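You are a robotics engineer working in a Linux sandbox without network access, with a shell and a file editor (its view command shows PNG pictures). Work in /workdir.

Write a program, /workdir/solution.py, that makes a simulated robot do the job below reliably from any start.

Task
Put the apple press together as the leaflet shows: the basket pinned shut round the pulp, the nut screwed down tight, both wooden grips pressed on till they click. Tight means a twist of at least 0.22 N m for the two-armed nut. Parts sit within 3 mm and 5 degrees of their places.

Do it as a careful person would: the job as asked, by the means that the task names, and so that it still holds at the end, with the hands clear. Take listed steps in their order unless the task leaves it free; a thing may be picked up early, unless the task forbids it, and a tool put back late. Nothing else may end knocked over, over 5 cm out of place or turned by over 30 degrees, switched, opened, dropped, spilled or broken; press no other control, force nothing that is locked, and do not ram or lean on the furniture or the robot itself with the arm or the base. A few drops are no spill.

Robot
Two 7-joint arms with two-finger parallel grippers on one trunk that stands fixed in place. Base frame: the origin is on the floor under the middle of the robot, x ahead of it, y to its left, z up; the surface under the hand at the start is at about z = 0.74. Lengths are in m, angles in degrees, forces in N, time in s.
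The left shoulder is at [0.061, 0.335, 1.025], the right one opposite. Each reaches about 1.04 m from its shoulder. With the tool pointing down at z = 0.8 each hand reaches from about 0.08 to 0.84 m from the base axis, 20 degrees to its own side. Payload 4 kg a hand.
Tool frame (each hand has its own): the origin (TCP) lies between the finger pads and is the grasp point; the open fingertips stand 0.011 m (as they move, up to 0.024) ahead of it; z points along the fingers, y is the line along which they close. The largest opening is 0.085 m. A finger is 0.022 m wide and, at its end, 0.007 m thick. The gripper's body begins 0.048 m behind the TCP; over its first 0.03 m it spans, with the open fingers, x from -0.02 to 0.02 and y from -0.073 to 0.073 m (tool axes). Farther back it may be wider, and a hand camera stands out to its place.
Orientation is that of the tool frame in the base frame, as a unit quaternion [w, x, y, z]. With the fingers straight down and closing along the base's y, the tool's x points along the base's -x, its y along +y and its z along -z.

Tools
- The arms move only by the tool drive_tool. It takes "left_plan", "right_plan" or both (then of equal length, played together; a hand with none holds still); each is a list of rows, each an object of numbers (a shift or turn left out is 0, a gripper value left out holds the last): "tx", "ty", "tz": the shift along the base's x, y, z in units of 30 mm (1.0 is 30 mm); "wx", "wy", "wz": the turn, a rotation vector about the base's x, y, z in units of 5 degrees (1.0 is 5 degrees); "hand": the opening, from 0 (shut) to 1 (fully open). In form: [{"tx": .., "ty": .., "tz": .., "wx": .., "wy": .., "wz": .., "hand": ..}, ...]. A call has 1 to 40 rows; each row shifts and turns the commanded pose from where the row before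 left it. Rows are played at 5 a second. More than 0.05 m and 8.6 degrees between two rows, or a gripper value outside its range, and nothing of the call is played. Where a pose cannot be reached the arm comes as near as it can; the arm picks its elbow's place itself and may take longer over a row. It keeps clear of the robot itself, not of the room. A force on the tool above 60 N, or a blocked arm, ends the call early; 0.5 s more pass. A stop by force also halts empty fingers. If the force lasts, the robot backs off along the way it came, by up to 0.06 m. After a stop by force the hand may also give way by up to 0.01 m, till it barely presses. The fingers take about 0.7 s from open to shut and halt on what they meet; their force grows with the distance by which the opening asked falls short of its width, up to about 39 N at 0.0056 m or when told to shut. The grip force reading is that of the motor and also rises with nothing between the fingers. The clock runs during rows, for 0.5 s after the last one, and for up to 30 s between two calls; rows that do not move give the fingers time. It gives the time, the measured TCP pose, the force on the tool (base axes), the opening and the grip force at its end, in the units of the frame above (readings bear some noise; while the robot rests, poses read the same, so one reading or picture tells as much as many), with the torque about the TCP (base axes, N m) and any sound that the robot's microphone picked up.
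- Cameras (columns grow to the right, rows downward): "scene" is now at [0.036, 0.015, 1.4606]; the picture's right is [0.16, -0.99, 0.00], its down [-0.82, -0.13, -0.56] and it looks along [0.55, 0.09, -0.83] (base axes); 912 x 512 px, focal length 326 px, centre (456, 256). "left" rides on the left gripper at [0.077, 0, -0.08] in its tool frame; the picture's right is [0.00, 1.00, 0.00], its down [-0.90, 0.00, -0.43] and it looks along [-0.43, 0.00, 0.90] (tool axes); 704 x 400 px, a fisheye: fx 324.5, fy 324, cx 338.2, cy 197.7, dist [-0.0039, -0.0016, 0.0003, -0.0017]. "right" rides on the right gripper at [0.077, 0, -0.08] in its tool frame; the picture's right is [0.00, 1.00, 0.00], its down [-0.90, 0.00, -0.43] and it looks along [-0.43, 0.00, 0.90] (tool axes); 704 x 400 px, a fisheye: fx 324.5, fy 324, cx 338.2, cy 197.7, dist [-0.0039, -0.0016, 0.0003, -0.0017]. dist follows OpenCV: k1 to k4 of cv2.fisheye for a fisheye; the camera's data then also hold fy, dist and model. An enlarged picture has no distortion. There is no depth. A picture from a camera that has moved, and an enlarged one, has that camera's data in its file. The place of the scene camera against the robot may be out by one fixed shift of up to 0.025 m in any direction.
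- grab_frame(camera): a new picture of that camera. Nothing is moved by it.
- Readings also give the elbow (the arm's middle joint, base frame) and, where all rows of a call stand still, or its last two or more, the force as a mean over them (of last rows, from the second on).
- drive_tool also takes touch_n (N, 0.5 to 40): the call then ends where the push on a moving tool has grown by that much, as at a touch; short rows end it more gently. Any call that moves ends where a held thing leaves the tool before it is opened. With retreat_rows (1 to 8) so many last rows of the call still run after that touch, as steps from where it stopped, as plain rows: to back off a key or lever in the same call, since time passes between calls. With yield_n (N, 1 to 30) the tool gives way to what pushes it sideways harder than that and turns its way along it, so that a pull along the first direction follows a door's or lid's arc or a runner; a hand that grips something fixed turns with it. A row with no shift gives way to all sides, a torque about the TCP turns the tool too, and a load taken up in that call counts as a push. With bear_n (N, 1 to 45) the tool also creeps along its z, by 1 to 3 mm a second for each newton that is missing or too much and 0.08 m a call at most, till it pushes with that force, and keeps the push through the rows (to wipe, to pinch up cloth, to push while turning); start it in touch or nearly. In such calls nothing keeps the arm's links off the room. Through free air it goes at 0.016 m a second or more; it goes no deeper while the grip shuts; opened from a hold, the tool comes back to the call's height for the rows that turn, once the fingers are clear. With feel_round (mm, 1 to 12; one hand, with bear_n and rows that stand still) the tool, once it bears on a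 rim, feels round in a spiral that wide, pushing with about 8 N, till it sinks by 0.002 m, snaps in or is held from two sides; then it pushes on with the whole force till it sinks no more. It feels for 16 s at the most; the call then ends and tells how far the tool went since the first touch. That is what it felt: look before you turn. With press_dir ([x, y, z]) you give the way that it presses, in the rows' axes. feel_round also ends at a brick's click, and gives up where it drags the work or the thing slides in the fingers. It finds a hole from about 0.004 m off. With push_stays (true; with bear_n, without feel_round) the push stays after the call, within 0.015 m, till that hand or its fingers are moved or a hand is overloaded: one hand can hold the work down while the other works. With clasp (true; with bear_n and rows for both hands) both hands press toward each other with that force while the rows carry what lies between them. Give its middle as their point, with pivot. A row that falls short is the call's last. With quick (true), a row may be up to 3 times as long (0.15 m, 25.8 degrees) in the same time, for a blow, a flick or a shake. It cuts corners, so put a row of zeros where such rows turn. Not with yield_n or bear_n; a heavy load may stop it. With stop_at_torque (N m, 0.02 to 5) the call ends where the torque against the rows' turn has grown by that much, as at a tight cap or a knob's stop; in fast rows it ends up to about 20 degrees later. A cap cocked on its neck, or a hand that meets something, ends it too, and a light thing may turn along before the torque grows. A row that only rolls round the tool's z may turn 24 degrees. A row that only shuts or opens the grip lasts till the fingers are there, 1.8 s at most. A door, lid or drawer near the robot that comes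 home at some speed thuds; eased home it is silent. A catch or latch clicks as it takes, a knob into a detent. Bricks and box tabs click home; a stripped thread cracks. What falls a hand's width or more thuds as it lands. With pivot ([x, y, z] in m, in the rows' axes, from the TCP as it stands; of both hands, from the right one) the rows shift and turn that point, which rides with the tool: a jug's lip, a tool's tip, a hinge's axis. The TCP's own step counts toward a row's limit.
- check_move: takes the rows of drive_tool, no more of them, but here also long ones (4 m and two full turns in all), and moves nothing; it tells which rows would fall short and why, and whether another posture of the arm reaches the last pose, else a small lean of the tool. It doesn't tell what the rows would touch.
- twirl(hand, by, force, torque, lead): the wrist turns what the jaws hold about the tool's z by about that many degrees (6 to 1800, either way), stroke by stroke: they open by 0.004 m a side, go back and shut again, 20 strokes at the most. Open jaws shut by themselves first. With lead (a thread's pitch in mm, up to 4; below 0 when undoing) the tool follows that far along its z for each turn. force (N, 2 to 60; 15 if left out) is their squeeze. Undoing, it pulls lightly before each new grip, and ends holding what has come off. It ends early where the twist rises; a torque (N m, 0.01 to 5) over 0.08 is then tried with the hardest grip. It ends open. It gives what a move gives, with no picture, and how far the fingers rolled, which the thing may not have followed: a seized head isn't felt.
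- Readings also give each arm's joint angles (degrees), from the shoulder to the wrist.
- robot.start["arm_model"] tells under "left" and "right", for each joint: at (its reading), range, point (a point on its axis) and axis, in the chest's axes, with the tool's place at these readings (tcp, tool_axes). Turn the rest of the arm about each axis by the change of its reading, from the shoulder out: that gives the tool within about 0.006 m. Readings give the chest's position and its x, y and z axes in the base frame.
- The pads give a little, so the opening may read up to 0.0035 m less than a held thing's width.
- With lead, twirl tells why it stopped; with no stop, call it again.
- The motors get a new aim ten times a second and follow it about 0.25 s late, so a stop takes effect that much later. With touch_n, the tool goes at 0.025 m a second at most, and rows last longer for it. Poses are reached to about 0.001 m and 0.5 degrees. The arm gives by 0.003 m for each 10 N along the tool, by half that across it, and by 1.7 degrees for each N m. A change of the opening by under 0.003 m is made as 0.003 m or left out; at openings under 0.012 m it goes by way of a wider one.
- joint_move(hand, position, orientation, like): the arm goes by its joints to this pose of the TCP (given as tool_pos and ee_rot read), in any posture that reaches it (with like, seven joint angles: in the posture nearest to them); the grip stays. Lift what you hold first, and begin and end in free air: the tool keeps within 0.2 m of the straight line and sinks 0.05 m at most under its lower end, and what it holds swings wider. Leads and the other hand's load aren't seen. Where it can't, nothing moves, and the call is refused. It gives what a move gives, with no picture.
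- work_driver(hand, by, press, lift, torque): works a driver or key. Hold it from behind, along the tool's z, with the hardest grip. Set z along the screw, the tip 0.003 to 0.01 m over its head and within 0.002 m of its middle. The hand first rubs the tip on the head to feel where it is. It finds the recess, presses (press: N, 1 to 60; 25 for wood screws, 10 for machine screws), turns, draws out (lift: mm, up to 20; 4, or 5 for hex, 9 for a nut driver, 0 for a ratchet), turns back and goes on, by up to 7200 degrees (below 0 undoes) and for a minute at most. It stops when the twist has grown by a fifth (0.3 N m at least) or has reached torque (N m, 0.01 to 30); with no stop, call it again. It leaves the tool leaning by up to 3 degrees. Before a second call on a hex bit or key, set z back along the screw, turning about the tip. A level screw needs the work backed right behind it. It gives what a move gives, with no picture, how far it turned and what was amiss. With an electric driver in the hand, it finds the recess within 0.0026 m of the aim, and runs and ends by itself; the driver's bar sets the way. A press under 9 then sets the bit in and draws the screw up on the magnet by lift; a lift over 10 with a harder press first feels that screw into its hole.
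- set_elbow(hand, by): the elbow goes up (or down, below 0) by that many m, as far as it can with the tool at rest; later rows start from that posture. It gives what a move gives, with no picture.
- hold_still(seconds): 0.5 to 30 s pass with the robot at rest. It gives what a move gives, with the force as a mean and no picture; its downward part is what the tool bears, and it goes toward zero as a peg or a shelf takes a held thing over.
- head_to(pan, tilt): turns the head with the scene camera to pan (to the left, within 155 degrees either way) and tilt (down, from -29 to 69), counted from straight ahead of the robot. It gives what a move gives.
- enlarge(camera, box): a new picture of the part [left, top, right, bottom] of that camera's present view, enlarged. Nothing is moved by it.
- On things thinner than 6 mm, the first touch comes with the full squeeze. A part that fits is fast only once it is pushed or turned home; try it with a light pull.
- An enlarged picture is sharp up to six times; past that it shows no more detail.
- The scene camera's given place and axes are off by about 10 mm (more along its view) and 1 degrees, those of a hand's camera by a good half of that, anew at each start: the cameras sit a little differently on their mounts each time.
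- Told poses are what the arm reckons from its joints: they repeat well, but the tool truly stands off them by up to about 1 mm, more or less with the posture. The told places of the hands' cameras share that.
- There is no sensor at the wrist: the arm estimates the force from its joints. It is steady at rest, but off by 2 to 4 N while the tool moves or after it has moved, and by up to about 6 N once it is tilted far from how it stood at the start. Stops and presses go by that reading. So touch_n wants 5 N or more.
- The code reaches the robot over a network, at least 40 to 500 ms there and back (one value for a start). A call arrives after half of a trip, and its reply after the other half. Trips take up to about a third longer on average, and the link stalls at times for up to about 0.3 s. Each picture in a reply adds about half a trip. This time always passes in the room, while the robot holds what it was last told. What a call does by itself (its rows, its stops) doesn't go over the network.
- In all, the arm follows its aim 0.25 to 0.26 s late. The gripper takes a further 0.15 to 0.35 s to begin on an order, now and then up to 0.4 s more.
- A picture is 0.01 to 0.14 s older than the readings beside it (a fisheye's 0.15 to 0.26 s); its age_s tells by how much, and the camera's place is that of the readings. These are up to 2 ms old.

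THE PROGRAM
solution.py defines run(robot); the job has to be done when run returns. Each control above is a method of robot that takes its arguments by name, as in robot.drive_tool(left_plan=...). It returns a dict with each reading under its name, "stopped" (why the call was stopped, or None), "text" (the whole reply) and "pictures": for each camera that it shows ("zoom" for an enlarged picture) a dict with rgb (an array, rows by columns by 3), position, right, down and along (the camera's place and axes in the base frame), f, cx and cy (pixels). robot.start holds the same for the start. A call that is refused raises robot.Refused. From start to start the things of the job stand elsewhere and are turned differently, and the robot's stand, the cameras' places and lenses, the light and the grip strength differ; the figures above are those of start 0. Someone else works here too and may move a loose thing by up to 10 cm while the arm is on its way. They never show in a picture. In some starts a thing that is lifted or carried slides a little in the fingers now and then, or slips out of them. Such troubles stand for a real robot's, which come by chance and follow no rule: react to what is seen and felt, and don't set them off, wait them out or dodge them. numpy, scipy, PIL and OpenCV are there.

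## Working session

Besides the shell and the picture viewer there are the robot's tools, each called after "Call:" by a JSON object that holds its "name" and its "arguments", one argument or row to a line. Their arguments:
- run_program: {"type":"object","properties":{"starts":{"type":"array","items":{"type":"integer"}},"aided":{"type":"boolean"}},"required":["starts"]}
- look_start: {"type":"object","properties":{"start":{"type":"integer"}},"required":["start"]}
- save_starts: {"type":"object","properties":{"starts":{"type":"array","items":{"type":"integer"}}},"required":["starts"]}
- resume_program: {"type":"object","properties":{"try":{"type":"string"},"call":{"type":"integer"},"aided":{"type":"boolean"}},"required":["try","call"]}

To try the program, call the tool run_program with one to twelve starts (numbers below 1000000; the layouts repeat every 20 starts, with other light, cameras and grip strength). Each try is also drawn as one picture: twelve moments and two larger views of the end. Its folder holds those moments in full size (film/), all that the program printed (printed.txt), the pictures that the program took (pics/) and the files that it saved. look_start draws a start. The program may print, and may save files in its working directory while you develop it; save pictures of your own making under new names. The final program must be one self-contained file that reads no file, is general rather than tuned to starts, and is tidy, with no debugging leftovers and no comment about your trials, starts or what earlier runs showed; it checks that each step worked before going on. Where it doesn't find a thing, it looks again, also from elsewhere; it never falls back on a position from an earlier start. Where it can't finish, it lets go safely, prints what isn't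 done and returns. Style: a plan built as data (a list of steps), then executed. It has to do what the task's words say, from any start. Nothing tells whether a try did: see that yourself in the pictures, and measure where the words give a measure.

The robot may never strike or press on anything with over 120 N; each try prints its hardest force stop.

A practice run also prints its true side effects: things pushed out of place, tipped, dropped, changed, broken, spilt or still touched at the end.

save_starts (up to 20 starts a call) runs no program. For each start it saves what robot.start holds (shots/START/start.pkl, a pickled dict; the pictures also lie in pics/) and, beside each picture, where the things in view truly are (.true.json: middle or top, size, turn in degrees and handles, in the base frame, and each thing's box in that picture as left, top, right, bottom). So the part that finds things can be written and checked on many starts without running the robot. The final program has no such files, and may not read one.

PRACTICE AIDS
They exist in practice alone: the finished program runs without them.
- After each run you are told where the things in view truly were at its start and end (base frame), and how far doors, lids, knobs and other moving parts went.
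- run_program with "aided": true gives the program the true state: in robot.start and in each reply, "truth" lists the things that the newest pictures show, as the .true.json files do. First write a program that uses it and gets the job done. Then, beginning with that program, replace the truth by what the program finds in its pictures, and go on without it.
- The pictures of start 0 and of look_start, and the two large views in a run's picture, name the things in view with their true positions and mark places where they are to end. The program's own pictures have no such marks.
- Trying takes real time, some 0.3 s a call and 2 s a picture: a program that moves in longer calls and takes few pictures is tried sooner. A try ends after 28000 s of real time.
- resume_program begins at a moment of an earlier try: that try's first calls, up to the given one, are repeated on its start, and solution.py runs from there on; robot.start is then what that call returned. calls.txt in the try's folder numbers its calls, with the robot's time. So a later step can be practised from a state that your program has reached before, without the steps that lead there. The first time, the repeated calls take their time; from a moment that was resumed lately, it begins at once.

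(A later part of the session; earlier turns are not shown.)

Call:
{"name": "run_program", "arguments": {
  "starts": [101,124,136,137,138,139,140,141,142,143,144,145]
}}

```text
start 101: the program ran to its end; ended at 1069 s after 437 calls; force stops 0; side effects: none; picture: runs/038_start101/film.png
truly, at the start (base frame, m): iron press pan middle [0.433, 0.087, 0.83], turned -92.0 degrees; basket half with black eyes middle [0.586, 0.322, 0.783], turned -106.0 degrees; basket half with red eyes middle [0.359, 0.367, 0.783], turned 106.0 degrees; pressing disc middle [0.591, -0.088, 0.756], turned -90.0 degrees; thick steel washer middle [0.411, -0.263, 0.744], turned -121.0 degrees; brass-headed pin middle [0.47, 0.403, 0.771], turned -105.0 degrees; dark spacer block middle [0.454, -0.057, 0.747], turned -81.0 degrees; brass-headed pin middle [0.445, 0.514, 0.771], turned -105.0 degrees; dark spacer block middle [0.396, -0.136, 0.747], turned -78.0 degrees; two-armed nut middle [0.314, -0.128, 0.76], turned -82.0 degrees; wooden grip middle [0.649, -0.19, 0.761], turned -107.0 degrees; wooden grip middle [0.476, -0.255, 0.761], turned -65.0 degrees; pin holder middle [0.47, 0.403, 0.758], turned -105.0 degrees
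truly, at the end (base frame, m): iron press pan middle [0.433, 0.087, 0.83], turned -93.0 degrees; basket half with black eyes middle [0.475, 0.084, 0.813], turned -92.0 degrees; basket half with red eyes middle [0.418, 0.087, 0.813], turned 87.0 degrees; pressing disc middle [0.447, 0.087, 0.846], turned -60.0 degrees; thick steel washer middle [0.447, 0.087, 0.896], turned -92.0 degrees; brass-headed pin middle [0.443, 0.006, 0.838], turned 150.0 degrees; dark spacer block middle [0.447, 0.087, 0.869], turned 11.0 degrees; brass-headed pin middle [0.45, 0.165, 0.838], turned 134.0 degrees; dark spacer block middle [0.447, 0.087, 0.884], turned -68.0 degrees; two-armed nut middle [0.447, 0.087, 0.92], turned -169.0 degrees; wooden grip middle [0.497, 0.097, 0.941], turned -109.0 degrees; wooden grip middle [0.396, 0.076, 0.941], turned -26.0 degrees; pin holder middle [0.445, 0.514, 0.758], turned -105.0 degrees; pin holder middle [0.47, 0.403, 0.758], turned -105.0 degrees
Setback: the black-eyed half isn't where it was.
Setback: the second grip slipped out of the fingers.
Setback: the right arm was stopped on its way.
The press is put together.

start 124: the program ran to its end; ended at 1370 s after 611 calls; force stops 0; side effects: none; picture: runs/038_start124/film.png
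truly, at the start (base frame, m): iron press pan middle [0.517, 0.098, 0.83], turned -109.0 degrees; basket half with black eyes middle [0.655, 0.327, 0.783], turned -76.0 degrees; basket half with red eyes middle [0.474, 0.347, 0.783], turned 98.0 degrees; pressing disc middle [0.599, -0.111, 0.756], turned -85.0 degrees; thick steel washer middle [0.44, -0.236, 0.744], turned -82.0 degrees; brass-headed pin middle [0.35, 0.441, 0.771], turned -117.0 degrees; dark spacer block middle [0.334, -0.027, 0.747], turned -86.0 degrees; brass-headed pin middle [0.502, 0.508, 0.771], turned -120.0 degrees; dark spacer block middle [0.456, -0.162, 0.747], turned -67.0 degrees; two-armed nut middle [0.369, -0.157, 0.76], turned -109.0 degrees; wooden grip middle [0.534, -0.236, 0.761], turned -101.0 degrees; wooden grip middle [0.537, -0.308, 0.761], turned -97.0 degrees
truly, at the end (base frame, m): iron press pan middle [0.517, 0.098, 0.83], turned -109.0 degrees; basket half with black eyes middle [0.557, 0.084, 0.813], turned -109.0 degrees; basket half with red eyes middle [0.503, 0.102, 0.813], turned 71.0 degrees; pressing disc middle [0.53, 0.094, 0.846], turned -71.0 degrees; thick steel washer middle [0.529, 0.095, 0.896], turned -61.0 degrees; brass-headed pin middle [0.556, 0.168, 0.838], turned -78.0 degrees; dark spacer block middle [0.53, 0.094, 0.884], turned -69.0 degrees; brass-headed pin middle [0.504, 0.017, 0.838], turned 112.0 degrees; dark spacer block middle [0.53, 0.094, 0.869], turned -58.0 degrees; two-armed nut middle [0.53, 0.094, 0.92], turned -107.0 degrees; wooden grip middle [0.545, 0.143, 0.941], turned 89.0 degrees; wooden grip middle [0.515, 0.044, 0.941], turned -63.0 degrees; pin holder middle [0.502, 0.508, 0.758], turned -120.0 degrees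; pin holder middle [0.35, 0.441, 0.758], turned -117.0 degrees
Setback: the first pin slipped out of the fingers.
Setback: the first pin doesn't sit on its seat.
Setback: the washer slipped out of the fingers.
Setback: the first grip slipped out of the fingers.
The press is put together.

start 136: the program ran to its end; ended at 1007 s after 437 calls; force stops 0; side effects: none; picture: runs/038_start136/film.png
truly, at the start (base frame, m): iron press pan middle [0.507, 0.12, 0.83], turned -92.0 degrees; basket half with black eyes middle [0.538, 0.331, 0.783], turned -96.0 degrees; basket half with red eyes middle [0.395, 0.342, 0.783], turned 76.0 degrees; pressing disc middle [0.567, -0.126, 0.756], turned -88.0 degrees; thick steel washer middle [0.374, -0.199, 0.744], turned -98.0 degrees; brass-headed pin middle [0.459, 0.506, 0.771], turned -101.0 degrees; dark spacer block middle [0.415, -0.023, 0.747], turned -119.0 degrees; brass-headed pin middle [0.592, 0.52, 0.771], turned -128.0 degrees; dark spacer block middle [0.45, -0.196, 0.747], turned -117.0 degrees; two-armed nut middle [0.302, -0.022, 0.76], turned -96.0 degrees; wooden grip middle [0.595, -0.23, 0.761], turned -114.0 degrees; wooden grip middle [0.584, -0.292, 0.761], turned -107.0 degrees
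truly, at the end (base frame, m): iron press pan middle [0.507, 0.121, 0.83], turned -93.0 degrees; basket half with black eyes middle [0.549, 0.118, 0.813], turned 86.0 degrees; basket half with red eyes middle [0.492, 0.122, 0.813], turned 87.0 degrees; pressing disc middle [0.521, 0.121, 0.846], turned -90.0 degrees; thick steel washer middle [0.521, 0.119, 0.896], turned -67.0 degrees; brass-headed pin middle [0.515, 0.04, 0.838], turned 140.0 degrees; dark spacer block middle [0.52, 0.119, 0.884], turned -102.0 degrees; brass-headed pin middle [0.525, 0.2, 0.838], turned 117.0 degrees; dark spacer block middle [0.52, 0.119, 0.869], turned -61.0 degrees; two-armed nut middle [0.52, 0.12, 0.92], turned -63.0 degrees; wooden grip middle [0.497, 0.166, 0.941], turned -120.0 degrees; wooden grip middle [0.544, 0.074, 0.941], turned -10.0 degrees; pin holder middle [0.459, 0.506, 0.758], turned -101.0 degrees; pin holder middle [0.592, 0.52, 0.758], turned -128.0 degrees
Setback: the black-eyed half slipped out of the fingers.
The press is put together.

start 137: the program ran to its end; ended at 985 s after 420 calls; force stops 0; side effects: none; picture: runs/038_start137/film.png
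truly, at the start (base frame, m): iron press pan middle [0.499, 0.123, 0.83], turned -93.0 degrees; basket half with black eyes middle [0.513, 0.347, 0.783], turned -83.0 degrees; basket half with red eyes middle [0.397, 0.347, 0.783], turned 91.0 degrees; pressing disc middle [0.555, -0.107, 0.756], turned -94.0 degrees; thick steel washer middle [0.337, -0.234, 0.744], turned -107.0 degrees; brass-headed pin middle [0.42, 0.515, 0.771], turned -98.0 degrees; dark spacer block middle [0.421, -0.047, 0.747], turned -89.0 degrees; brass-headed pin middle [0.545, 0.513, 0.771], turned -67.0 degrees; dark spacer block middle [0.405, -0.176, 0.747], turned -93.0 degrees; two-armed nut middle [0.289, -0.016, 0.76], turned -88.0 degrees; wooden grip middle [0.526, -0.204, 0.761], turned -90.0 degrees; wooden grip middle [0.499, -0.279, 0.761], turned -124.0 degrees; leaflet middle [0.782, 0.195, 0.873], turned -105.0 degrees; pin holder middle [0.545, 0.513, 0.758], turned -67.0 degrees; pin holder middle [0.42, 0.515, 0.758], turned -98.0 degrees
truly, at the end (base frame, m): iron press pan middle [0.499, 0.124, 0.83], turned -96.0 degrees; basket half with black eyes middle [0.54, 0.119, 0.813], turned -95.0 degrees; basket half with red eyes middle [0.484, 0.125, 0.813], turned 84.0 degrees; pressing disc middle [0.512, 0.123, 0.846], turned -111.0 degrees; thick steel washer middle [0.513, 0.123, 0.896], turned -82.0 degrees; brass-headed pin middle [0.52, 0.202, 0.838], turned 136.0 degrees; dark spacer block middle [0.513, 0.122, 0.869], turned -56.0 degrees; brass-headed pin middle [0.504, 0.042, 0.838], turned -179.0 degrees; dark spacer block middle [0.513, 0.123, 0.884], turned -37.0 degrees; two-armed nut middle [0.512, 0.123, 0.92], turned -53.0 degrees; wooden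 grip middle [0.481, 0.164, 0.941], turned 22.0 degrees; wooden grip middle [0.544, 0.081, 0.941], turned -15.0 degrees; pin holder middle [0.42, 0.515, 0.758], turned -98.0 degrees; pin holder middle [0.545, 0.513, 0.758], turned -67.0 degrees
Setback: the first grip isn't where it was.
The press is put together.

start 138: the program ran to its end; ended at 872 s after 382 calls; force stops 0; side effects: none; picture: runs/038_start138/film.png
truly, at the start (base frame, m): iron press pan middle [0.486, 0.102, 0.83], turned -69.0 degrees; basket half with black eyes middle [0.531, 0.351, 0.783], turned -91.0 degrees; basket half with red eyes middle [0.412, 0.336, 0.783], turned 90.0 degrees; pressing disc middle [0.573, -0.121, 0.756], turned -92.0 degrees; thick steel washer middle [0.503, -0.227, 0.744], turned -98.0 degrees; brass-headed pin middle [0.351, 0.511, 0.771], turned -93.0 degrees; dark spacer block middle [0.451, -0.066, 0.747], turned -83.0 degrees; brass-headed pin middle [0.671, 0.398, 0.771], turned -74.0 degrees; dark spacer block middle [0.402, -0.169, 0.747], turned -99.0 degrees; two-armed nut middle [0.318, -0.115, 0.76], turned -95.0 degrees; wooden grip middle [0.647, -0.242, 0.761], turned -64.0 degrees; wooden grip middle [0.42, -0.247, 0.761], turned -78.0 degrees; leaflet middle [0.786, 0.065, 0.873], turned -79.0 degrees
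truly, at the end (base frame, m): iron press pan middle [0.486, 0.102, 0.83], turned -70.0 degrees; basket half with black eyes middle [0.526, 0.115, 0.813], turned -70.0 degrees; basket half with red eyes middle [0.473, 0.096, 0.813], turned 110.0 degrees; pressing disc middle [0.5, 0.107, 0.846], turned -86.0 degrees; thick steel washer middle [0.5, 0.107, 0.896], turned -87.0 degrees; brass-headed pin middle [0.471, 0.18, 0.838], turned 156.0 degrees; dark spacer block middle [0.498, 0.107, 0.869], turned -85.0 degrees; brass-headed pin middle [0.527, 0.03, 0.838], turned -153.0 degrees; dark spacer block middle [0.499, 0.107, 0.884], turned -93.0 degrees; two-armed nut middle [0.499, 0.107, 0.92], turned 169.0 degrees; wooden grip middle [0.55, 0.097, 0.941], turned 25.0 degrees; wooden grip middle [0.448, 0.117, 0.941], turned -29.0 degrees; pin holder middle [0.351, 0.511, 0.758], turned -93.0 degrees
The press is put together.

start 139: the program ran to its end; ended at 945 s after 415 calls; force stops 0; side effects: none; picture: runs/038_start139/film.png
truly, at the start (base frame, m): iron press pan middle [0.475, 0.084, 0.83], turned -85.0 degrees; basket half with black eyes middle [0.518, 0.328, 0.783], turned -101.0 degrees; basket half with red eyes middle [0.393, 0.345, 0.783], turned 83.0 degrees; pressing disc middle [0.555, -0.097, 0.756], turned -96.0 degrees; thick steel washer middle [0.414, -0.27, 0.744], turned -105.0 degrees; brass-headed pin middle [0.448, 0.492, 0.771], turned -95.0 degrees; dark spacer block middle [0.375, -0.095, 0.747], turned -105.0 degrees; brass-headed pin middle [0.646, 0.476, 0.771], turned -106.0 degrees; dark spacer block middle [0.41, -0.175, 0.747], turned -69.0 degrees; two-armed nut middle [0.304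, -0.116, 0.76], turned -87.0 degrees; wooden grip middle [0.655, -0.217, 0.761], turned -62.0 degrees; wooden grip middle [0.543, -0.207, 0.761], turned -64.0 degrees; leaflet middle [0.764, 0.217, 0.873], turned -91.0 degrees
truly, at the end (base frame, m): iron press pan middle [0.475, 0.084, 0.83], turned -85.0 degrees; basket half with black eyes middle [0.516, 0.087, 0.813], turned -85.0 degrees; basket half with red eyes middle [0.46, 0.083, 0.813], turned 95.0 degrees; pressing disc middle [0.488, 0.084, 0.846], turned -101.0 degrees; thick steel washer middle [0.489, 0.086, 0.896], turned -69.0 degrees; brass-headed pin middle [0.495, 0.005, 0.838], turned 155.0 degrees; dark spacer block middle [0.489, 0.085, 0.884], turned -99.0 degrees; brass-headed pin middle [0.482, 0.164, 0.838], turned 156.0 degrees; dark spacer block middle [0.489, 0.086, 0.869], turned -64.0 degrees; two-armed nut middle [0.488, 0.085, 0.92], turned -143.0 degrees; wooden grip middle [0.447, 0.053, 0.941], turned -29.0 degrees; wooden grip middle [0.53, 0.117, 0.941], turned -92.0 degrees; pin holder middle [0.447, 0.493, 0.758], turned -95.0 degrees; pin holder middle [0.645, 0.476, 0.758], turned -106.0 degrees
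The press is put together.

start 140: the program ran to its end; ended at 1096 s after 431 calls; force stops 0; side effects: none; picture: runs/038_start140/film.png
truly, at the start (base frame, m): iron press pan middle [0.515, 0.115, 0.83], turned -103.0 degrees; basket half with black eyes middle [0.586, 0.346, 0.783], turned -56.0 degrees; basket half with red eyes middle [0.391, 0.338, 0.783], turned 71.0 degrees; pressing disc middle [0.608, -0.074, 0.756], turned -81.0 degrees; thick steel washer middle [0.383, -0.198, 0.744], turned -112.0 degrees; brass-headed pin middle [0.452, 0.5, 0.771], turned -84.0 degrees; dark spacer block middle [0.406, -0.069, 0.747], turned -63.0 degrees; brass-headed pin middle [0.598, 0.518, 0.771], turned -84.0 degrees; dark spacer block middle [0.491, -0.094, 0.747], turned -72.0 degrees; two-armed nut middle [0.326, -0.141, 0.76], turned -93.0 degrees; wooden grip middle [0.477, -0.251, 0.761], turned -78.0 degrees; wooden grip middle [0.674, -0.283, 0.761], turned -125.0 degrees; leaflet middle [0.798, 0.113, 0.873], turned -95.0 degrees; pin holder middle [0.452, 0.5, 0.758], turned -84.0 degrees
truly, at the end (base frame, m): iron press pan middle [0.515, 0.115, 0.83], turned -105.0 degrees; basket half with black eyes middle [0.555, 0.104, 0.813], turned -105.0 degrees; basket half with red eyes middle [0.501, 0.119, 0.813], turned 75.0 degrees; pressing disc middle [0.528, 0.111, 0.846], turned -136.0 degrees; thick steel washer middle [0.529, 0.112, 0.896], turned -88.0 degrees; brass-headed pin middle [0.507, 0.034, 0.838], turned 152.0 degrees; dark spacer block middle [0.529, 0.111, 0.884], turned -43.0 degrees; brass-headed pin middle [0.549, 0.189, 0.838], turned 166.0 degrees; dark spacer block middle [0.528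, 0.112, 0.869], turned -36.0 degrees; two-armed nut middle [0.528, 0.112, 0.92], turned -60.0 degrees; wooden grip middle [0.502, 0.157, 0.941], turned -98.0 degrees; wooden grip middle [0.554, 0.067, 0.941], turned -135.0 degrees; pin holder middle [0.451, 0.5, 0.758], turned -84.0 degrees; pin holder middle [0.598, 0.518, 0.758], turned -84.0 degrees
Setback: the washer slipped out of the fingers.
The press is put together.

start 141: the program ran to its end; ended at 942 s after 386 calls; force stops 0; side effects: none; picture: runs/038_start141/film.png
truly, at the start (base frame, m): iron press pan middle [0.433, 0.087, 0.83], turned -92.0 degrees; basket half with black eyes middle [0.586, 0.322, 0.783], turned -106.0 degrees; basket half with red eyes middle [0.359, 0.367, 0.783], turned 106.0 degrees; pressing disc middle [0.591, -0.088, 0.756], turned -90.0 degrees; thick steel washer middle [0.411, -0.263, 0.744], turned -121.0 degrees; brass-headed pin middle [0.47, 0.403, 0.771], turned -105.0 degrees; dark spacer block middle [0.454, -0.057, 0.747], turned -81.0 degrees; brass-headed pin middle [0.445, 0.514, 0.771], turned -105.0 degrees; dark spacer block middle [0.396, -0.136, 0.747], turned -78.0 degrees; two-armed nut middle [0.314, -0.128, 0.76], turned -82.0 degrees; wooden grip middle [0.649, -0.19, 0.761], turned -107.0 degrees; wooden grip middle [0.476, -0.255, 0.761], turned -65.0 degrees; pin holder middle [0.47, 0.403, 0.758], turned -105.0 degrees; leaflet middle [0.811, 0.092, 0.873], turned -76.0 degrees; pin holder middle [0.445, 0.514, 0.758], turned -105.0 degrees
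truly, at the end (base frame, m): iron press pan middle [0.433, 0.087, 0.83], turned -92.0 degrees; basket half with black eyes middle [0.474, 0.086, 0.813], turned -93.0 degrees; basket half with red eyes middle [0.418, 0.088, 0.813], turned 88.0 degrees; pressing disc middle [0.447, 0.087, 0.846], turned -59.0 degrees; thick steel washer middle [0.447, 0.087, 0.896], turned -91.0 degrees; brass-headed pin middle [0.443, 0.007, 0.838], turned 150.0 degrees; dark spacer block middle [0.447, 0.086, 0.869], turned 10.0 degrees; brass-headed pin middle [0.45, 0.167, 0.838], turned 137.0 degrees; dark spacer block middle [0.448, 0.086, 0.884], turned -64.0 degrees; two-armed nut middle [0.447, 0.086, 0.92], turned -167.0 degrees; wooden grip middle [0.396, 0.075, 0.941], turned -61.0 degrees; wooden grip middle [0.497, 0.098, 0.941], turned -83.0 degrees; pin holder middle [0.445, 0.514, 0.758], turned -105.0 degrees; pin holder middle [0.47, 0.403, 0.758], turned -105.0 degrees
The press is put together.

start 142: the program ran to its end; ended at 898 s after 399 calls; force stops 0; side effects: none; picture: runs/038_start142/film.png
truly, at the start (base frame, m): iron press pan middle [0.419, 0.096, 0.83], turned -65.0 degrees; basket half with black eyes middle [0.553, 0.342, 0.783], turned -84.0 degrees; basket half with red eyes middle [0.44, 0.334, 0.783], turned 87.0 degrees; pressing disc middle [0.547, -0.102, 0.756], turned -87.0 degrees; thick steel washer middle [0.396, -0.259, 0.744], turned -102.0 degrees; brass-headed pin middle [0.455, 0.513, 0.771], turned -96.0 degrees; dark spacer block middle [0.45, -0.07, 0.747], turned -90.0 degrees; brass-headed pin middle [0.675, 0.402, 0.771], turned -99.0 degrees; dark spacer block middle [0.449, -0.168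, 0.747], turned -97.0 degrees; two-armed nut middle [0.369, -0.123, 0.76], turned -110.0 degrees; wooden grip middle [0.622, -0.225, 0.761], turned -78.0 degrees; wooden grip middle [0.667, -0.278, 0.761], turned -53.0 degrees; leaflet middle [0.739, 0.125, 0.873], turned -91.0 degrees
truly, at the end (base frame, m): iron press pan middle [0.419, 0.097, 0.83], turned -67.0 degrees; basket half with black eyes middle [0.458, 0.112, 0.813], turned -67.0 degrees; basket half with red eyes middle [0.406, 0.09, 0.813], turned 113.0 degrees; pressing disc middle [0.431, 0.102, 0.846], turned -92.0 degrees; thick steel washer middle [0.432, 0.102, 0.896], turned -75.0 degrees; brass-headed pin middle [0.4, 0.174, 0.838], turned 172.0 degrees; dark spacer block middle [0.432, 0.102, 0.884], turned -64.0 degrees; brass-headed pin middle [0.463, 0.027, 0.838], turned 178.0 degrees; dark spacer block middle [0.432, 0.103, 0.869], turned -88.0 degrees; two-armed nut middle [0.432, 0.102, 0.92], turned -158.0 degrees; wooden grip middle [0.383, 0.083, 0.941], turned -20.0 degrees; wooden grip middle [0.48, 0.122, 0.941], turned -55.0 degrees; pin holder middle [0.455, 0.513, 0.758], turned -96.0 degrees
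Setback: the fingers don't get in beside the nut's arms.
The press is put together.

start 143: the program ran to its end; ended at 1140 s after 444 calls; force stops 0; side effects: none; picture: runs/038_start143/film.png
truly, at the start (base frame, m): iron press pan middle [0.537, 0.101, 0.83], turned -106.0 degrees; basket half with black eyes middle [0.517, 0.34, 0.783], turned -91.0 degrees; basket half with red eyes middle [0.352, 0.274, 0.783], turned 87.0 degrees; pressing disc middle [0.62, -0.103, 0.756], turned -109.0 degrees; thick steel washer middle [0.47, -0.239, 0.744], turned -57.0 degrees; brass-headed pin middle [0.412, 0.478, 0.771], turned -53.0 degrees; dark spacer block middle [0.489, -0.062, 0.747], turned -72.0 degrees; brass-headed pin middle [0.627, 0.366, 0.771], turned -85.0 degrees; dark spacer block middle [0.405, -0.107, 0.747], turned -68.0 degrees; two-armed nut middle [0.329, -0.134, 0.76], turned -93.0 degrees; wooden grip middle [0.54, -0.207, 0.761], turned -107.0 degrees; wooden grip middle [0.492, -0.167, 0.761], turned -54.0 degrees; pin holder middle [0.627, 0.366, 0.758], turned -85.0 degrees; pin holder middle [0.412, 0.478, 0.758], turned -53.0 degrees; leaflet middle [0.837, 0.069, 0.873], turned -94.0 degrees
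truly, at the end (base frame, m): iron press pan middle [0.54, 0.105, 0.83], turned -119.0 degrees; basket half with black eyes middle [0.577, 0.086, 0.813], turned -118.0 degrees; basket half with red eyes middle [0.526, 0.112, 0.813], turned 62.0 degrees; pressing disc middle [0.553, 0.098, 0.846], turned -104.0 degrees; thick steel washer middle [0.552, 0.098, 0.896], turned -86.0 degrees; brass-headed pin middle [0.588, 0.169, 0.838], turned -24.0 degrees; dark spacer block middle [0.552, 0.098, 0.884], turned -64.0 degrees; brass-headed pin middle [0.514, 0.029, 0.838], turned 152.0 degrees; dark spacer block middle [0.551, 0.098, 0.869], turned -112.0 degrees; two-armed nut middle [0.551, 0.098, 0.92], turned -77.0 degrees; wooden grip middle [0.539, 0.149, 0.941], turned -145.0 degrees; wooden grip middle [0.563, 0.048, 0.941], turned -165.0 degrees; pin holder middle [0.412, 0.478, 0.758], turned -53.0 degrees
Setback: the fingers missed the washer.
Setback: the first grip slipped out of the fingers.
The press is put together.

start 144: the program ran to its end; ended at 1204 s after 453 calls; force stops 0; side effects: none; picture: runs/038_start144/film.png
truly, at the start (base frame, m): iron press pan middle [0.517, 0.098, 0.83], turned -109.0 degrees; basket half with black eyes middle [0.656, 0.327, 0.783], turned -76.0 degrees; basket half with red eyes middle [0.475, 0.347, 0.783], turned 98.0 degrees; pressing disc middle [0.599, -0.111, 0.756], turned -85.0 degrees; thick steel washer middle [0.44, -0.236, 0.744], turned -82.0 degrees; brass-headed pin middle [0.351, 0.441, 0.771], turned -117.0 degrees; dark spacer block middle [0.334, -0.027, 0.747], turned -86.0 degrees; brass-headed pin middle [0.502, 0.508, 0.771], turned -120.0 degrees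; dark spacer block middle [0.456, -0.163, 0.747], turned -67.0 degrees; two-armed nut middle [0.369, -0.157, 0.76], turned -109.0 degrees; wooden grip middle [0.533, -0.237, 0.761], turned -101.0 degrees; wooden grip middle [0.537, -0.308, 0.761], turned -97.0 degrees; pin holder middle [0.351, 0.441, 0.758], turned -117.0 degrees
truly, at the end (base frame, m): iron press pan middle [0.517, 0.098, 0.83], turned -110.0 degrees; basket half with black eyes middle [0.556, 0.084, 0.813], turned -110.0 degrees; basket half with red eyes middle [0.503, 0.104, 0.813], turned 70.0 degrees; pressing disc middle [0.53, 0.094, 0.846], turned -71.0 degrees; thick steel washer middle [0.53, 0.095, 0.896], turned -43.0 degrees; brass-headed pin middle [0.502, 0.019, 0.838], turned 116.0 degrees; dark spacer block middle [0.531, 0.094, 0.884], turned -1.0 degrees; brass-headed pin middle [0.558, 0.169, 0.838], turned -78.0 degrees; dark spacer block middle [0.53, 0.093, 0.869], turned -42.0 degrees; two-armed nut middle [0.53, 0.093, 0.92], turned -125.0 degrees; wooden grip middle [0.559, 0.136, 0.941], turned -153.0 degrees; wooden grip middle [0.5, 0.051, 0.941], turned -61.0 degrees; pin holder middle [0.502, 0.508, 0.758], turned -120.0 degrees; pin holder middle [0.35, 0.441, 0.758], turned -117.0 degrees
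Setback: the fingers missed the second spacer.
Setback: the washer slipped out of the fingers.
The press is put together.

start 145: the program ran to its end; ended at 899 s after 401 calls; force stops 0; side effects: none; picture: runs/038_start145/film.png
truly, at the start (base frame, m): iron press pan middle [0.508, 0.085, 0.83], turned -86.0 degrees; basket half with black eyes middle [0.58, 0.302, 0.783], turned -101.0 degrees; basket half with red eyes middle [0.381, 0.332, 0.783], turned 61.0 degrees; pressing disc middle [0.543, -0.143, 0.756], turned -90.0 degrees; thick steel washer middle [0.425, -0.266, 0.744], turned -86.0 degrees; brass-headed pin middle [0.369, 0.473, 0.771], turned -77.0 degrees; dark spacer block middle [0.442, -0.062, 0.747], turned -101.0 degrees; brass-headed pin middle [0.553, 0.504, 0.771], turned -109.0 degrees; dark spacer block middle [0.398, -0.149, 0.747], turned -76.0 degrees; two-armed nut middle [0.302, -0.066, 0.76], turned -99.0 degrees; wooden grip middle [0.667, -0.198, 0.761], turned -85.0 degrees; wooden grip middle [0.476, -0.243, 0.761], turned -122.0 degrees; leaflet middle [0.807, 0.191, 0.873], turned -104.0 degrees; pin holder middle [0.369, 0.473, 0.758], turned -77.0 degrees; pin holder middle [0.553, 0.504, 0.758], turned -109.0 degrees
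truly, at the end (base frame, m): iron press pan middle [0.508, 0.086, 0.83], turned -88.0 degrees; basket half with black eyes middle [0.549, 0.088, 0.813], turned -88.0 degrees; basket half with red eyes middle [0.493, 0.086, 0.813], turned 92.0 degrees; pressing disc middle [0.521, 0.087, 0.846], turned -40.0 degrees; thick steel washer middle [0.522, 0.087, 0.896], turned -55.0 degrees; brass-headed pin middle [0.518, 0.166, 0.838], turned 169.0 degrees; dark spacer block middle [0.521, 0.086, 0.869], turned -78.0 degrees; brass-headed pin middle [0.523, 0.007, 0.838], turned 143.0 degrees; dark spacer block middle [0.522, 0.086, 0.884], turned -74.0 degrees; two-armed nut middle [0.521, 0.086, 0.92], turned -121.0 degrees; wooden grip middle [0.548, 0.131, 0.941], turned -104.0 degrees; wooden grip middle [0.495, 0.042, 0.941], turned -93.0 degrees; pin holder middle [0.368, 0.474, 0.758], turned -77.0 degrees; pin holder middle [0.553, 0.505, 0.758], turned -109.0 degrees
The press is put together.
```

```bash
cd /workdir; md5sum solution.py dev/cand_v2.py; ls runs/038_start136 runs/038_start136/film; cat runs/038_start136/printed.txt; ls runs/038_start136/pics | wc -l
```

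```text
91fbf49303cdb63db75a323a260ed957  solution.py
91fbf49303cdb63db75a323a260ed957  dev/cand_v2.py
runs/038_start136:
calls.txt
film
film.png
pics
printed.txt
solution.py

runs/038_start136/film:
00_0s.png
01_44s.png
02_85s.png
03_111s.png
04_170s.png
05_241s.png
06_340s.png
07_470s.png
08_647s.png
09_768s.png
10_900s.png
11_1007s.png
Setback: the black-eyed half slipped out of the fingers.
The press is put together.
280
```

```bash
cd /workdir; cat dev/p1_shapes.py
```

```text
"""Puts the apple press together as its leaflet shows.

Every part is known by its shape and colours. The hand cameras find the parts by these models, on
the table, in the fingers and on the press. PLAN, at the end of the file, lists the leaflet's steps.
Lengths are in m and angles in degrees, unless a name or a comment says otherwise.
"""
from copy import copy
from dataclasses import dataclass
from functools import cache
from itertools import combinations, pairwise

import cv2
import numpy as np
from scipy.spatial import cKDTree
from scipy.spatial.transform import Rotation

MM = 0.001
TABLE = 0.74
X, Y, Z = np.eye(3)


# ---------------------------------------------------------------------------------------- poses

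def pose(place=(0, 0, 0), turn=(0, 0, 0)):
    """A 4 x 4 pose from a place and a rotation vector."""
    result = np.eye(4)
    result[:3, :3] = Rotation.from_rotvec(np.asarray(turn, float), degrees=True).as_matrix()
    result[:3, 3] = place
    return result


def at(x, y, z, yaw=0):
    """A level pose, in mm."""
    return pose(np.array([x, y, z]) * MM, yaw * Z)


def raised(frame, by):
    return pose(by * Z) @ frame


def levelled(frame, height):
    return raised(frame, height - frame[2, 3])


def pivoted(frame, point, turn):
    return pose(point, turn) @ pose(-point) @ frame


def inverse(frame):
    return np.linalg.inv(frame)


def carry(frame, points):
    """Points given in a frame, as seen from outside it."""
    return np.asarray(points) @ frame[:3, :3].T + frame[:3, 3]


def unit(vectors):
    return vectors / np.maximum(np.linalg.norm(vectors, axis=-1, keepdims=True), 1e-12)


def wrap(angle):
    return (angle + 180) % 360 - 180


def bearing(vector):
    return np.degrees(np.arctan2(vector[1], vector[0]))


def toward(angle):
    return np.array([np.cos(np.radians(angle)), np.sin(np.radians(angle)), 0])


def angle_between(a, b):
    return np.degrees(np.arccos(np.clip(unit(a) @ unit(b), -1, 1)))


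def swing(a, b):
    """The rotation vector that takes direction a to direction b by the shortest way."""
    return unit(np.cross(a, b)) * angle_between(a, b)


def tilt(frame):
    return angle_between(frame[:3, 2], Z)


def apart(a, b):
    """The distance between two poses, seen from above."""
    return np.linalg.norm(a[:2, 3] - b[:2, 3])


# --------------------------------------------------------------------------------------- shapes

@dataclass
class Piece:
    """A closed solid: a cross-section (second axis of grid) swept along a path (first axis)."""
    grid: np.ndarray
    colour: str
    traced: bool = True


def capped(grid):
    """Closes both ends of an open sweep."""
    first, last = (np.broadcast_to(end.mean(0), end.shape)[None] for end in (grid[0], grid[-1]))
    return np.concatenate([first, grid, last])


def lathe(colour, profile, at=(0, 0), arc=None, traced=True):
    """A solid of revolution; profile lists (radius, height) in mm, outward and then upward."""
    radius, height = np.array(profile, float).T
    start, end = arc or (0, 360)
    count = int(np.ceil((end - start) / 360 * (8 * np.sqrt(radius.max()) if traced else 20)))
    angles = np.radians(np.linspace(start, end, count + 1))[:, None]
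    grid = np.stack([at[0] + radius * np.cos(angles), at[1] + radius * np.sin(angles),
                     height + 0 * angles], -1) * MM
    return Piece(capped(grid) if arc else grid[:-1], colour, traced)


def block(colour, xs, ys, zs, traced=True):
    """A box between the given bounds, in mm."""
    (x0, x1), (y0, y1), (z0, z1) = sorted(xs), sorted(ys), sorted(zs)
    grid = [[(x0, y, z0), (x1, y, z0), (x1, y, z1), (x0, y, z1)] for y in (y0, y1)]
    return Piece(capped(np.array(grid, float) * MM), colour, traced)


def cover(quads, spacing):
    """Points all over some faces."""
    points = []
    for a, b, c, d in quads:
        s, t = (np.linspace(0, 1, 2 + int(np.linalg.norm(side) / spacing))[:, None] for side in (b - a, d - a))
        points += [(1 - k) * (a + s * (b - a)) + k * (d + s * (c - d)) for k in t]
    points = np.concatenate(points)
    return points[np.unique(np.round(points / spacing), axis=0, return_index=True)[1]]


class Shape:
    """The faces of some pieces, points on those faces, and points along the edges between them."""

    def __init__(self, *pieces, spacing=2 * MM):
        quads, colours, edges = [], [], []
        for piece in pieces:
            a = piece.grid
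            b, d = np.roll(a, -1, 0), np.roll(a, -1, 1)
            corners = np.stack([a, b, np.roll(b, -1, 1), d], 2)
            area = np.cross(corners[:, :, 2] - a, d - b)
            real = np.linalg.norm(area, axis=2) > 1e-10
            normal = unit(area)
            quads.append(corners[real])
            colours += [piece.colour] * real.sum()
            for end, axis in ((b, 1), (d, 0)) if piece.traced else ():
                keep = real & np.roll(real, 1, axis) & (np.linalg.norm(end - a, axis=2) > 1e-6)
                for p, q, n, m in zip(a[keep], end[keep], normal[keep], np.roll(normal, 1, axis)[keep]):
                    count = max(1, round(np.linalg.norm(q - p) / spacing)) if n @ m < 0.9999 else 0
                    edges += [(p + (q - p) * (i + 0.5) / count, unit(q - p), n, m, piece.colour)
                              for i in range(count)]
        self.quads, self.colours = np.concatenate(quads), np.array(colours)
        self.normals = unit(np.cross(self.quads[:, 2] - self.quads[:, 0], self.quads[:, 3] - self.quads[:, 1]))
        self.points, self.tangents, self.left, self.right, self.edge_colours = (
            np.array([edge[i] for edge in edges]) for i in range(5))
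        self.corners, self.cloud = self.quads.reshape(-1, 3), cover(self.quads, 2 * spacing)
        self.middle = (self.corners.min(0) + self.corners.max(0)) / 2
        self.radius = np.linalg.norm(self.cloud - self.middle, axis=1).max()

    def lowest(self, frame):
        return carry(frame, self.corners)[:, 2].min()

    def hides(self, eye, points):
        """Which points lie behind this shape, seen from eye (all in the shape's frame)."""
        front = ((eye - self.quads[:, 0]) * self.normals).sum(1) > 0
        quads, normals = self.quads[front] - eye, self.normals[front]
        rays = (points - eye).astype(np.float32)
        hit = rays @ normals.T < (quads[:, 0] * normals).sum(1) - 0.3 * MM
        for i in range(4):
            hit &= rays @ np.cross(quads[:, i], quads[:, (i + 1) % 4]).T.astype(np.float32) <= 0
        return hit.any(1)


def basket_half(eye_colour, low, high):
    eye = [(3.75, low), (8, low), (8, high), (5.3, high), (3.75, high - 1.3)]
    return Shape(
        *(lathe("wood", [(56.5, 0), (64, 0), (64, 85), (56.5, 85)], arc=(a - 8.8, a + 8.8))
          for a in range(-80, 81, 20)),
        *(lathe("black", [(64, z), (65.7, z), (65.7, z + 13), (64, z + 13)], arc=(-88, 88), traced=False)
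          for z in (14, 58)),
        *(lathe(eye_colour, eye, at=(0, y)) for y in (-80, 80)),
        spacing=3 * MM)


def ring(colour, radius, height, bevel):
    return Shape(lathe(colour, [
        (9, 1.5), (10.5, 0), (radius - bevel, 0), (radius, bevel), (radius, height - bevel),
        (radius - bevel, height), (10.5, height), (9, height - 1.5)]))


# The press's x axis points along the spout, a basket half's to its middle stave, the nut's along an arm.
PAN = Shape(
    lathe("red", [(87, 30), (92, 30), (92, 42.2), (87, 42.8)], arc=(6, 354)),
    lathe("red", [(0, 24), (88, 24), (88, 30), (0, 30)], traced=False),
    block("red", (88, 118), (-9, 9), (26, 30), traced=False),
    *(block("red", (91, 118.5), (side * 9, side * 12.5), (26, 40)) for side in (-1, 1)),
    lathe("pulp", [(0, 30), (54, 30), (54, 85), (49, 90), (0, 90)], traced=False),
    lathe("steel", [(0, 90), (7.8, 90), (7.8, 177), (0, 177)], traced=False),
    lathe("steel", [(0, 177), (8, 177), (8, 178), (5.5, 181.5), (0, 181.5)]),
    spacing=3 * MM)
SPOUT = Shape(block("red", (95, 118.5), (-12.5, 12.5), (26, 40)))
BLACK_HALF = basket_half("black", 45, 58.4)
RED_HALF = basket_half("red", 59.3, 73)
PIN = Shape(
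    lathe("steel", [(0, 0), (1.5, 0), (3, 3), (3, 32), (0, 32)]),
    lathe("brass", [(0, 32), (7.5, 32), (7.5, 52), (5.5, 54), (0, 54)]), spacing=1 * MM)
HOLDER = Shape(block("wood", (-25, 25), (-25, 25), (0, 36)))
DISC = Shape(lathe("wood", [(9.2, 0), (54, 0), (54.3, 11.5), (53.5, 13), (20, 13), (20, 32), (9.2, 32)]))
SPACER = ring("brown", 25, 15, 1)
WASHER = ring("steel", 19, 8, 0.4)
NUT = Shape(
    lathe("red", [(8.3, 0), (15.5, 0), (15.5, 24), (9.4, 24), (8.3, 22.8)]),
    *(block("red", (side * 15, side * 45), (-5.8, 5.8), (9, 17)) for side in (-1, 1)),
    *(lathe("red", [(0, 10), (9, 10), (9, 19), (0, 19)], at=(x, 0)) for x in (-53, 53)),
    *(lathe("steel", [(0, 19), (4, 19), (4, 38), (2.7, 40), (0, 40)], at=(x, 0)) for x in (-53, 53)))
GRIP = Shape(lathe("wood", [(4.3, 0), (10, 0), (10, 20), (12, 25), (12, 37), (9, 42), (0, 42), (0, 21), (4.3, 21)]),
             spacing=1.5 * MM)
LEAFLET = Shape(Piece(capped(np.array(
    [[(-96, y, 0), (-94, y, 0), (40, y, 265), (38, y, 265)] for y in (-210, 210)]) * MM), "paper"), spacing=4 * MM)


def fingertip(opening):
    """How far the fingertips stand ahead of the TCP: they swing on a link as they open."""
    return np.sqrt(0.0575 ** 2 - (opening / 2 - 0.0058) ** 2) - 0.0332


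@cache
def hand_shape(opening, whole=True):
    """The fingers and the palm in the tool frame, at an opening in mm; with whole, also the wrist and its fittings."""
    gap, tip = opening / 2, fingertip(opening * MM) / MM
    boxes = [((-20, 20), (-40, 40), (-80, -48))]
    for side in (-1, 1):
        boxes += [((-11.5, 11.5), (side * gap, side * (gap + 8)), (tip - 20, tip)),
                  ((-13, 13), (side * gap, side * (gap + 15)), (tip - 38, tip - 18)),
                  ((-19, 19), (side * gap, side * (gap + 33)), (tip - 62, tip - 38)),
                  ((-19, 19), (side * 20, side * (62 + 0.28 * gap)), (-80, tip - 62))]
    if whole:
        boxes += [((-40, 40), (-45, 45), (-140, -78)), ((-55, 55), (-55, 55), (-330, -140)),
                  ((40, 97), (-20, 20), (-115, -82)), ((40, 100), (-62, 62), (-190, -125)),
                  ((-55, -40), (-22, 22), (-140, -83))]
    return Shape(*(block("black", *box, traced=False) for box in boxes), spacing=4 * MM)
```

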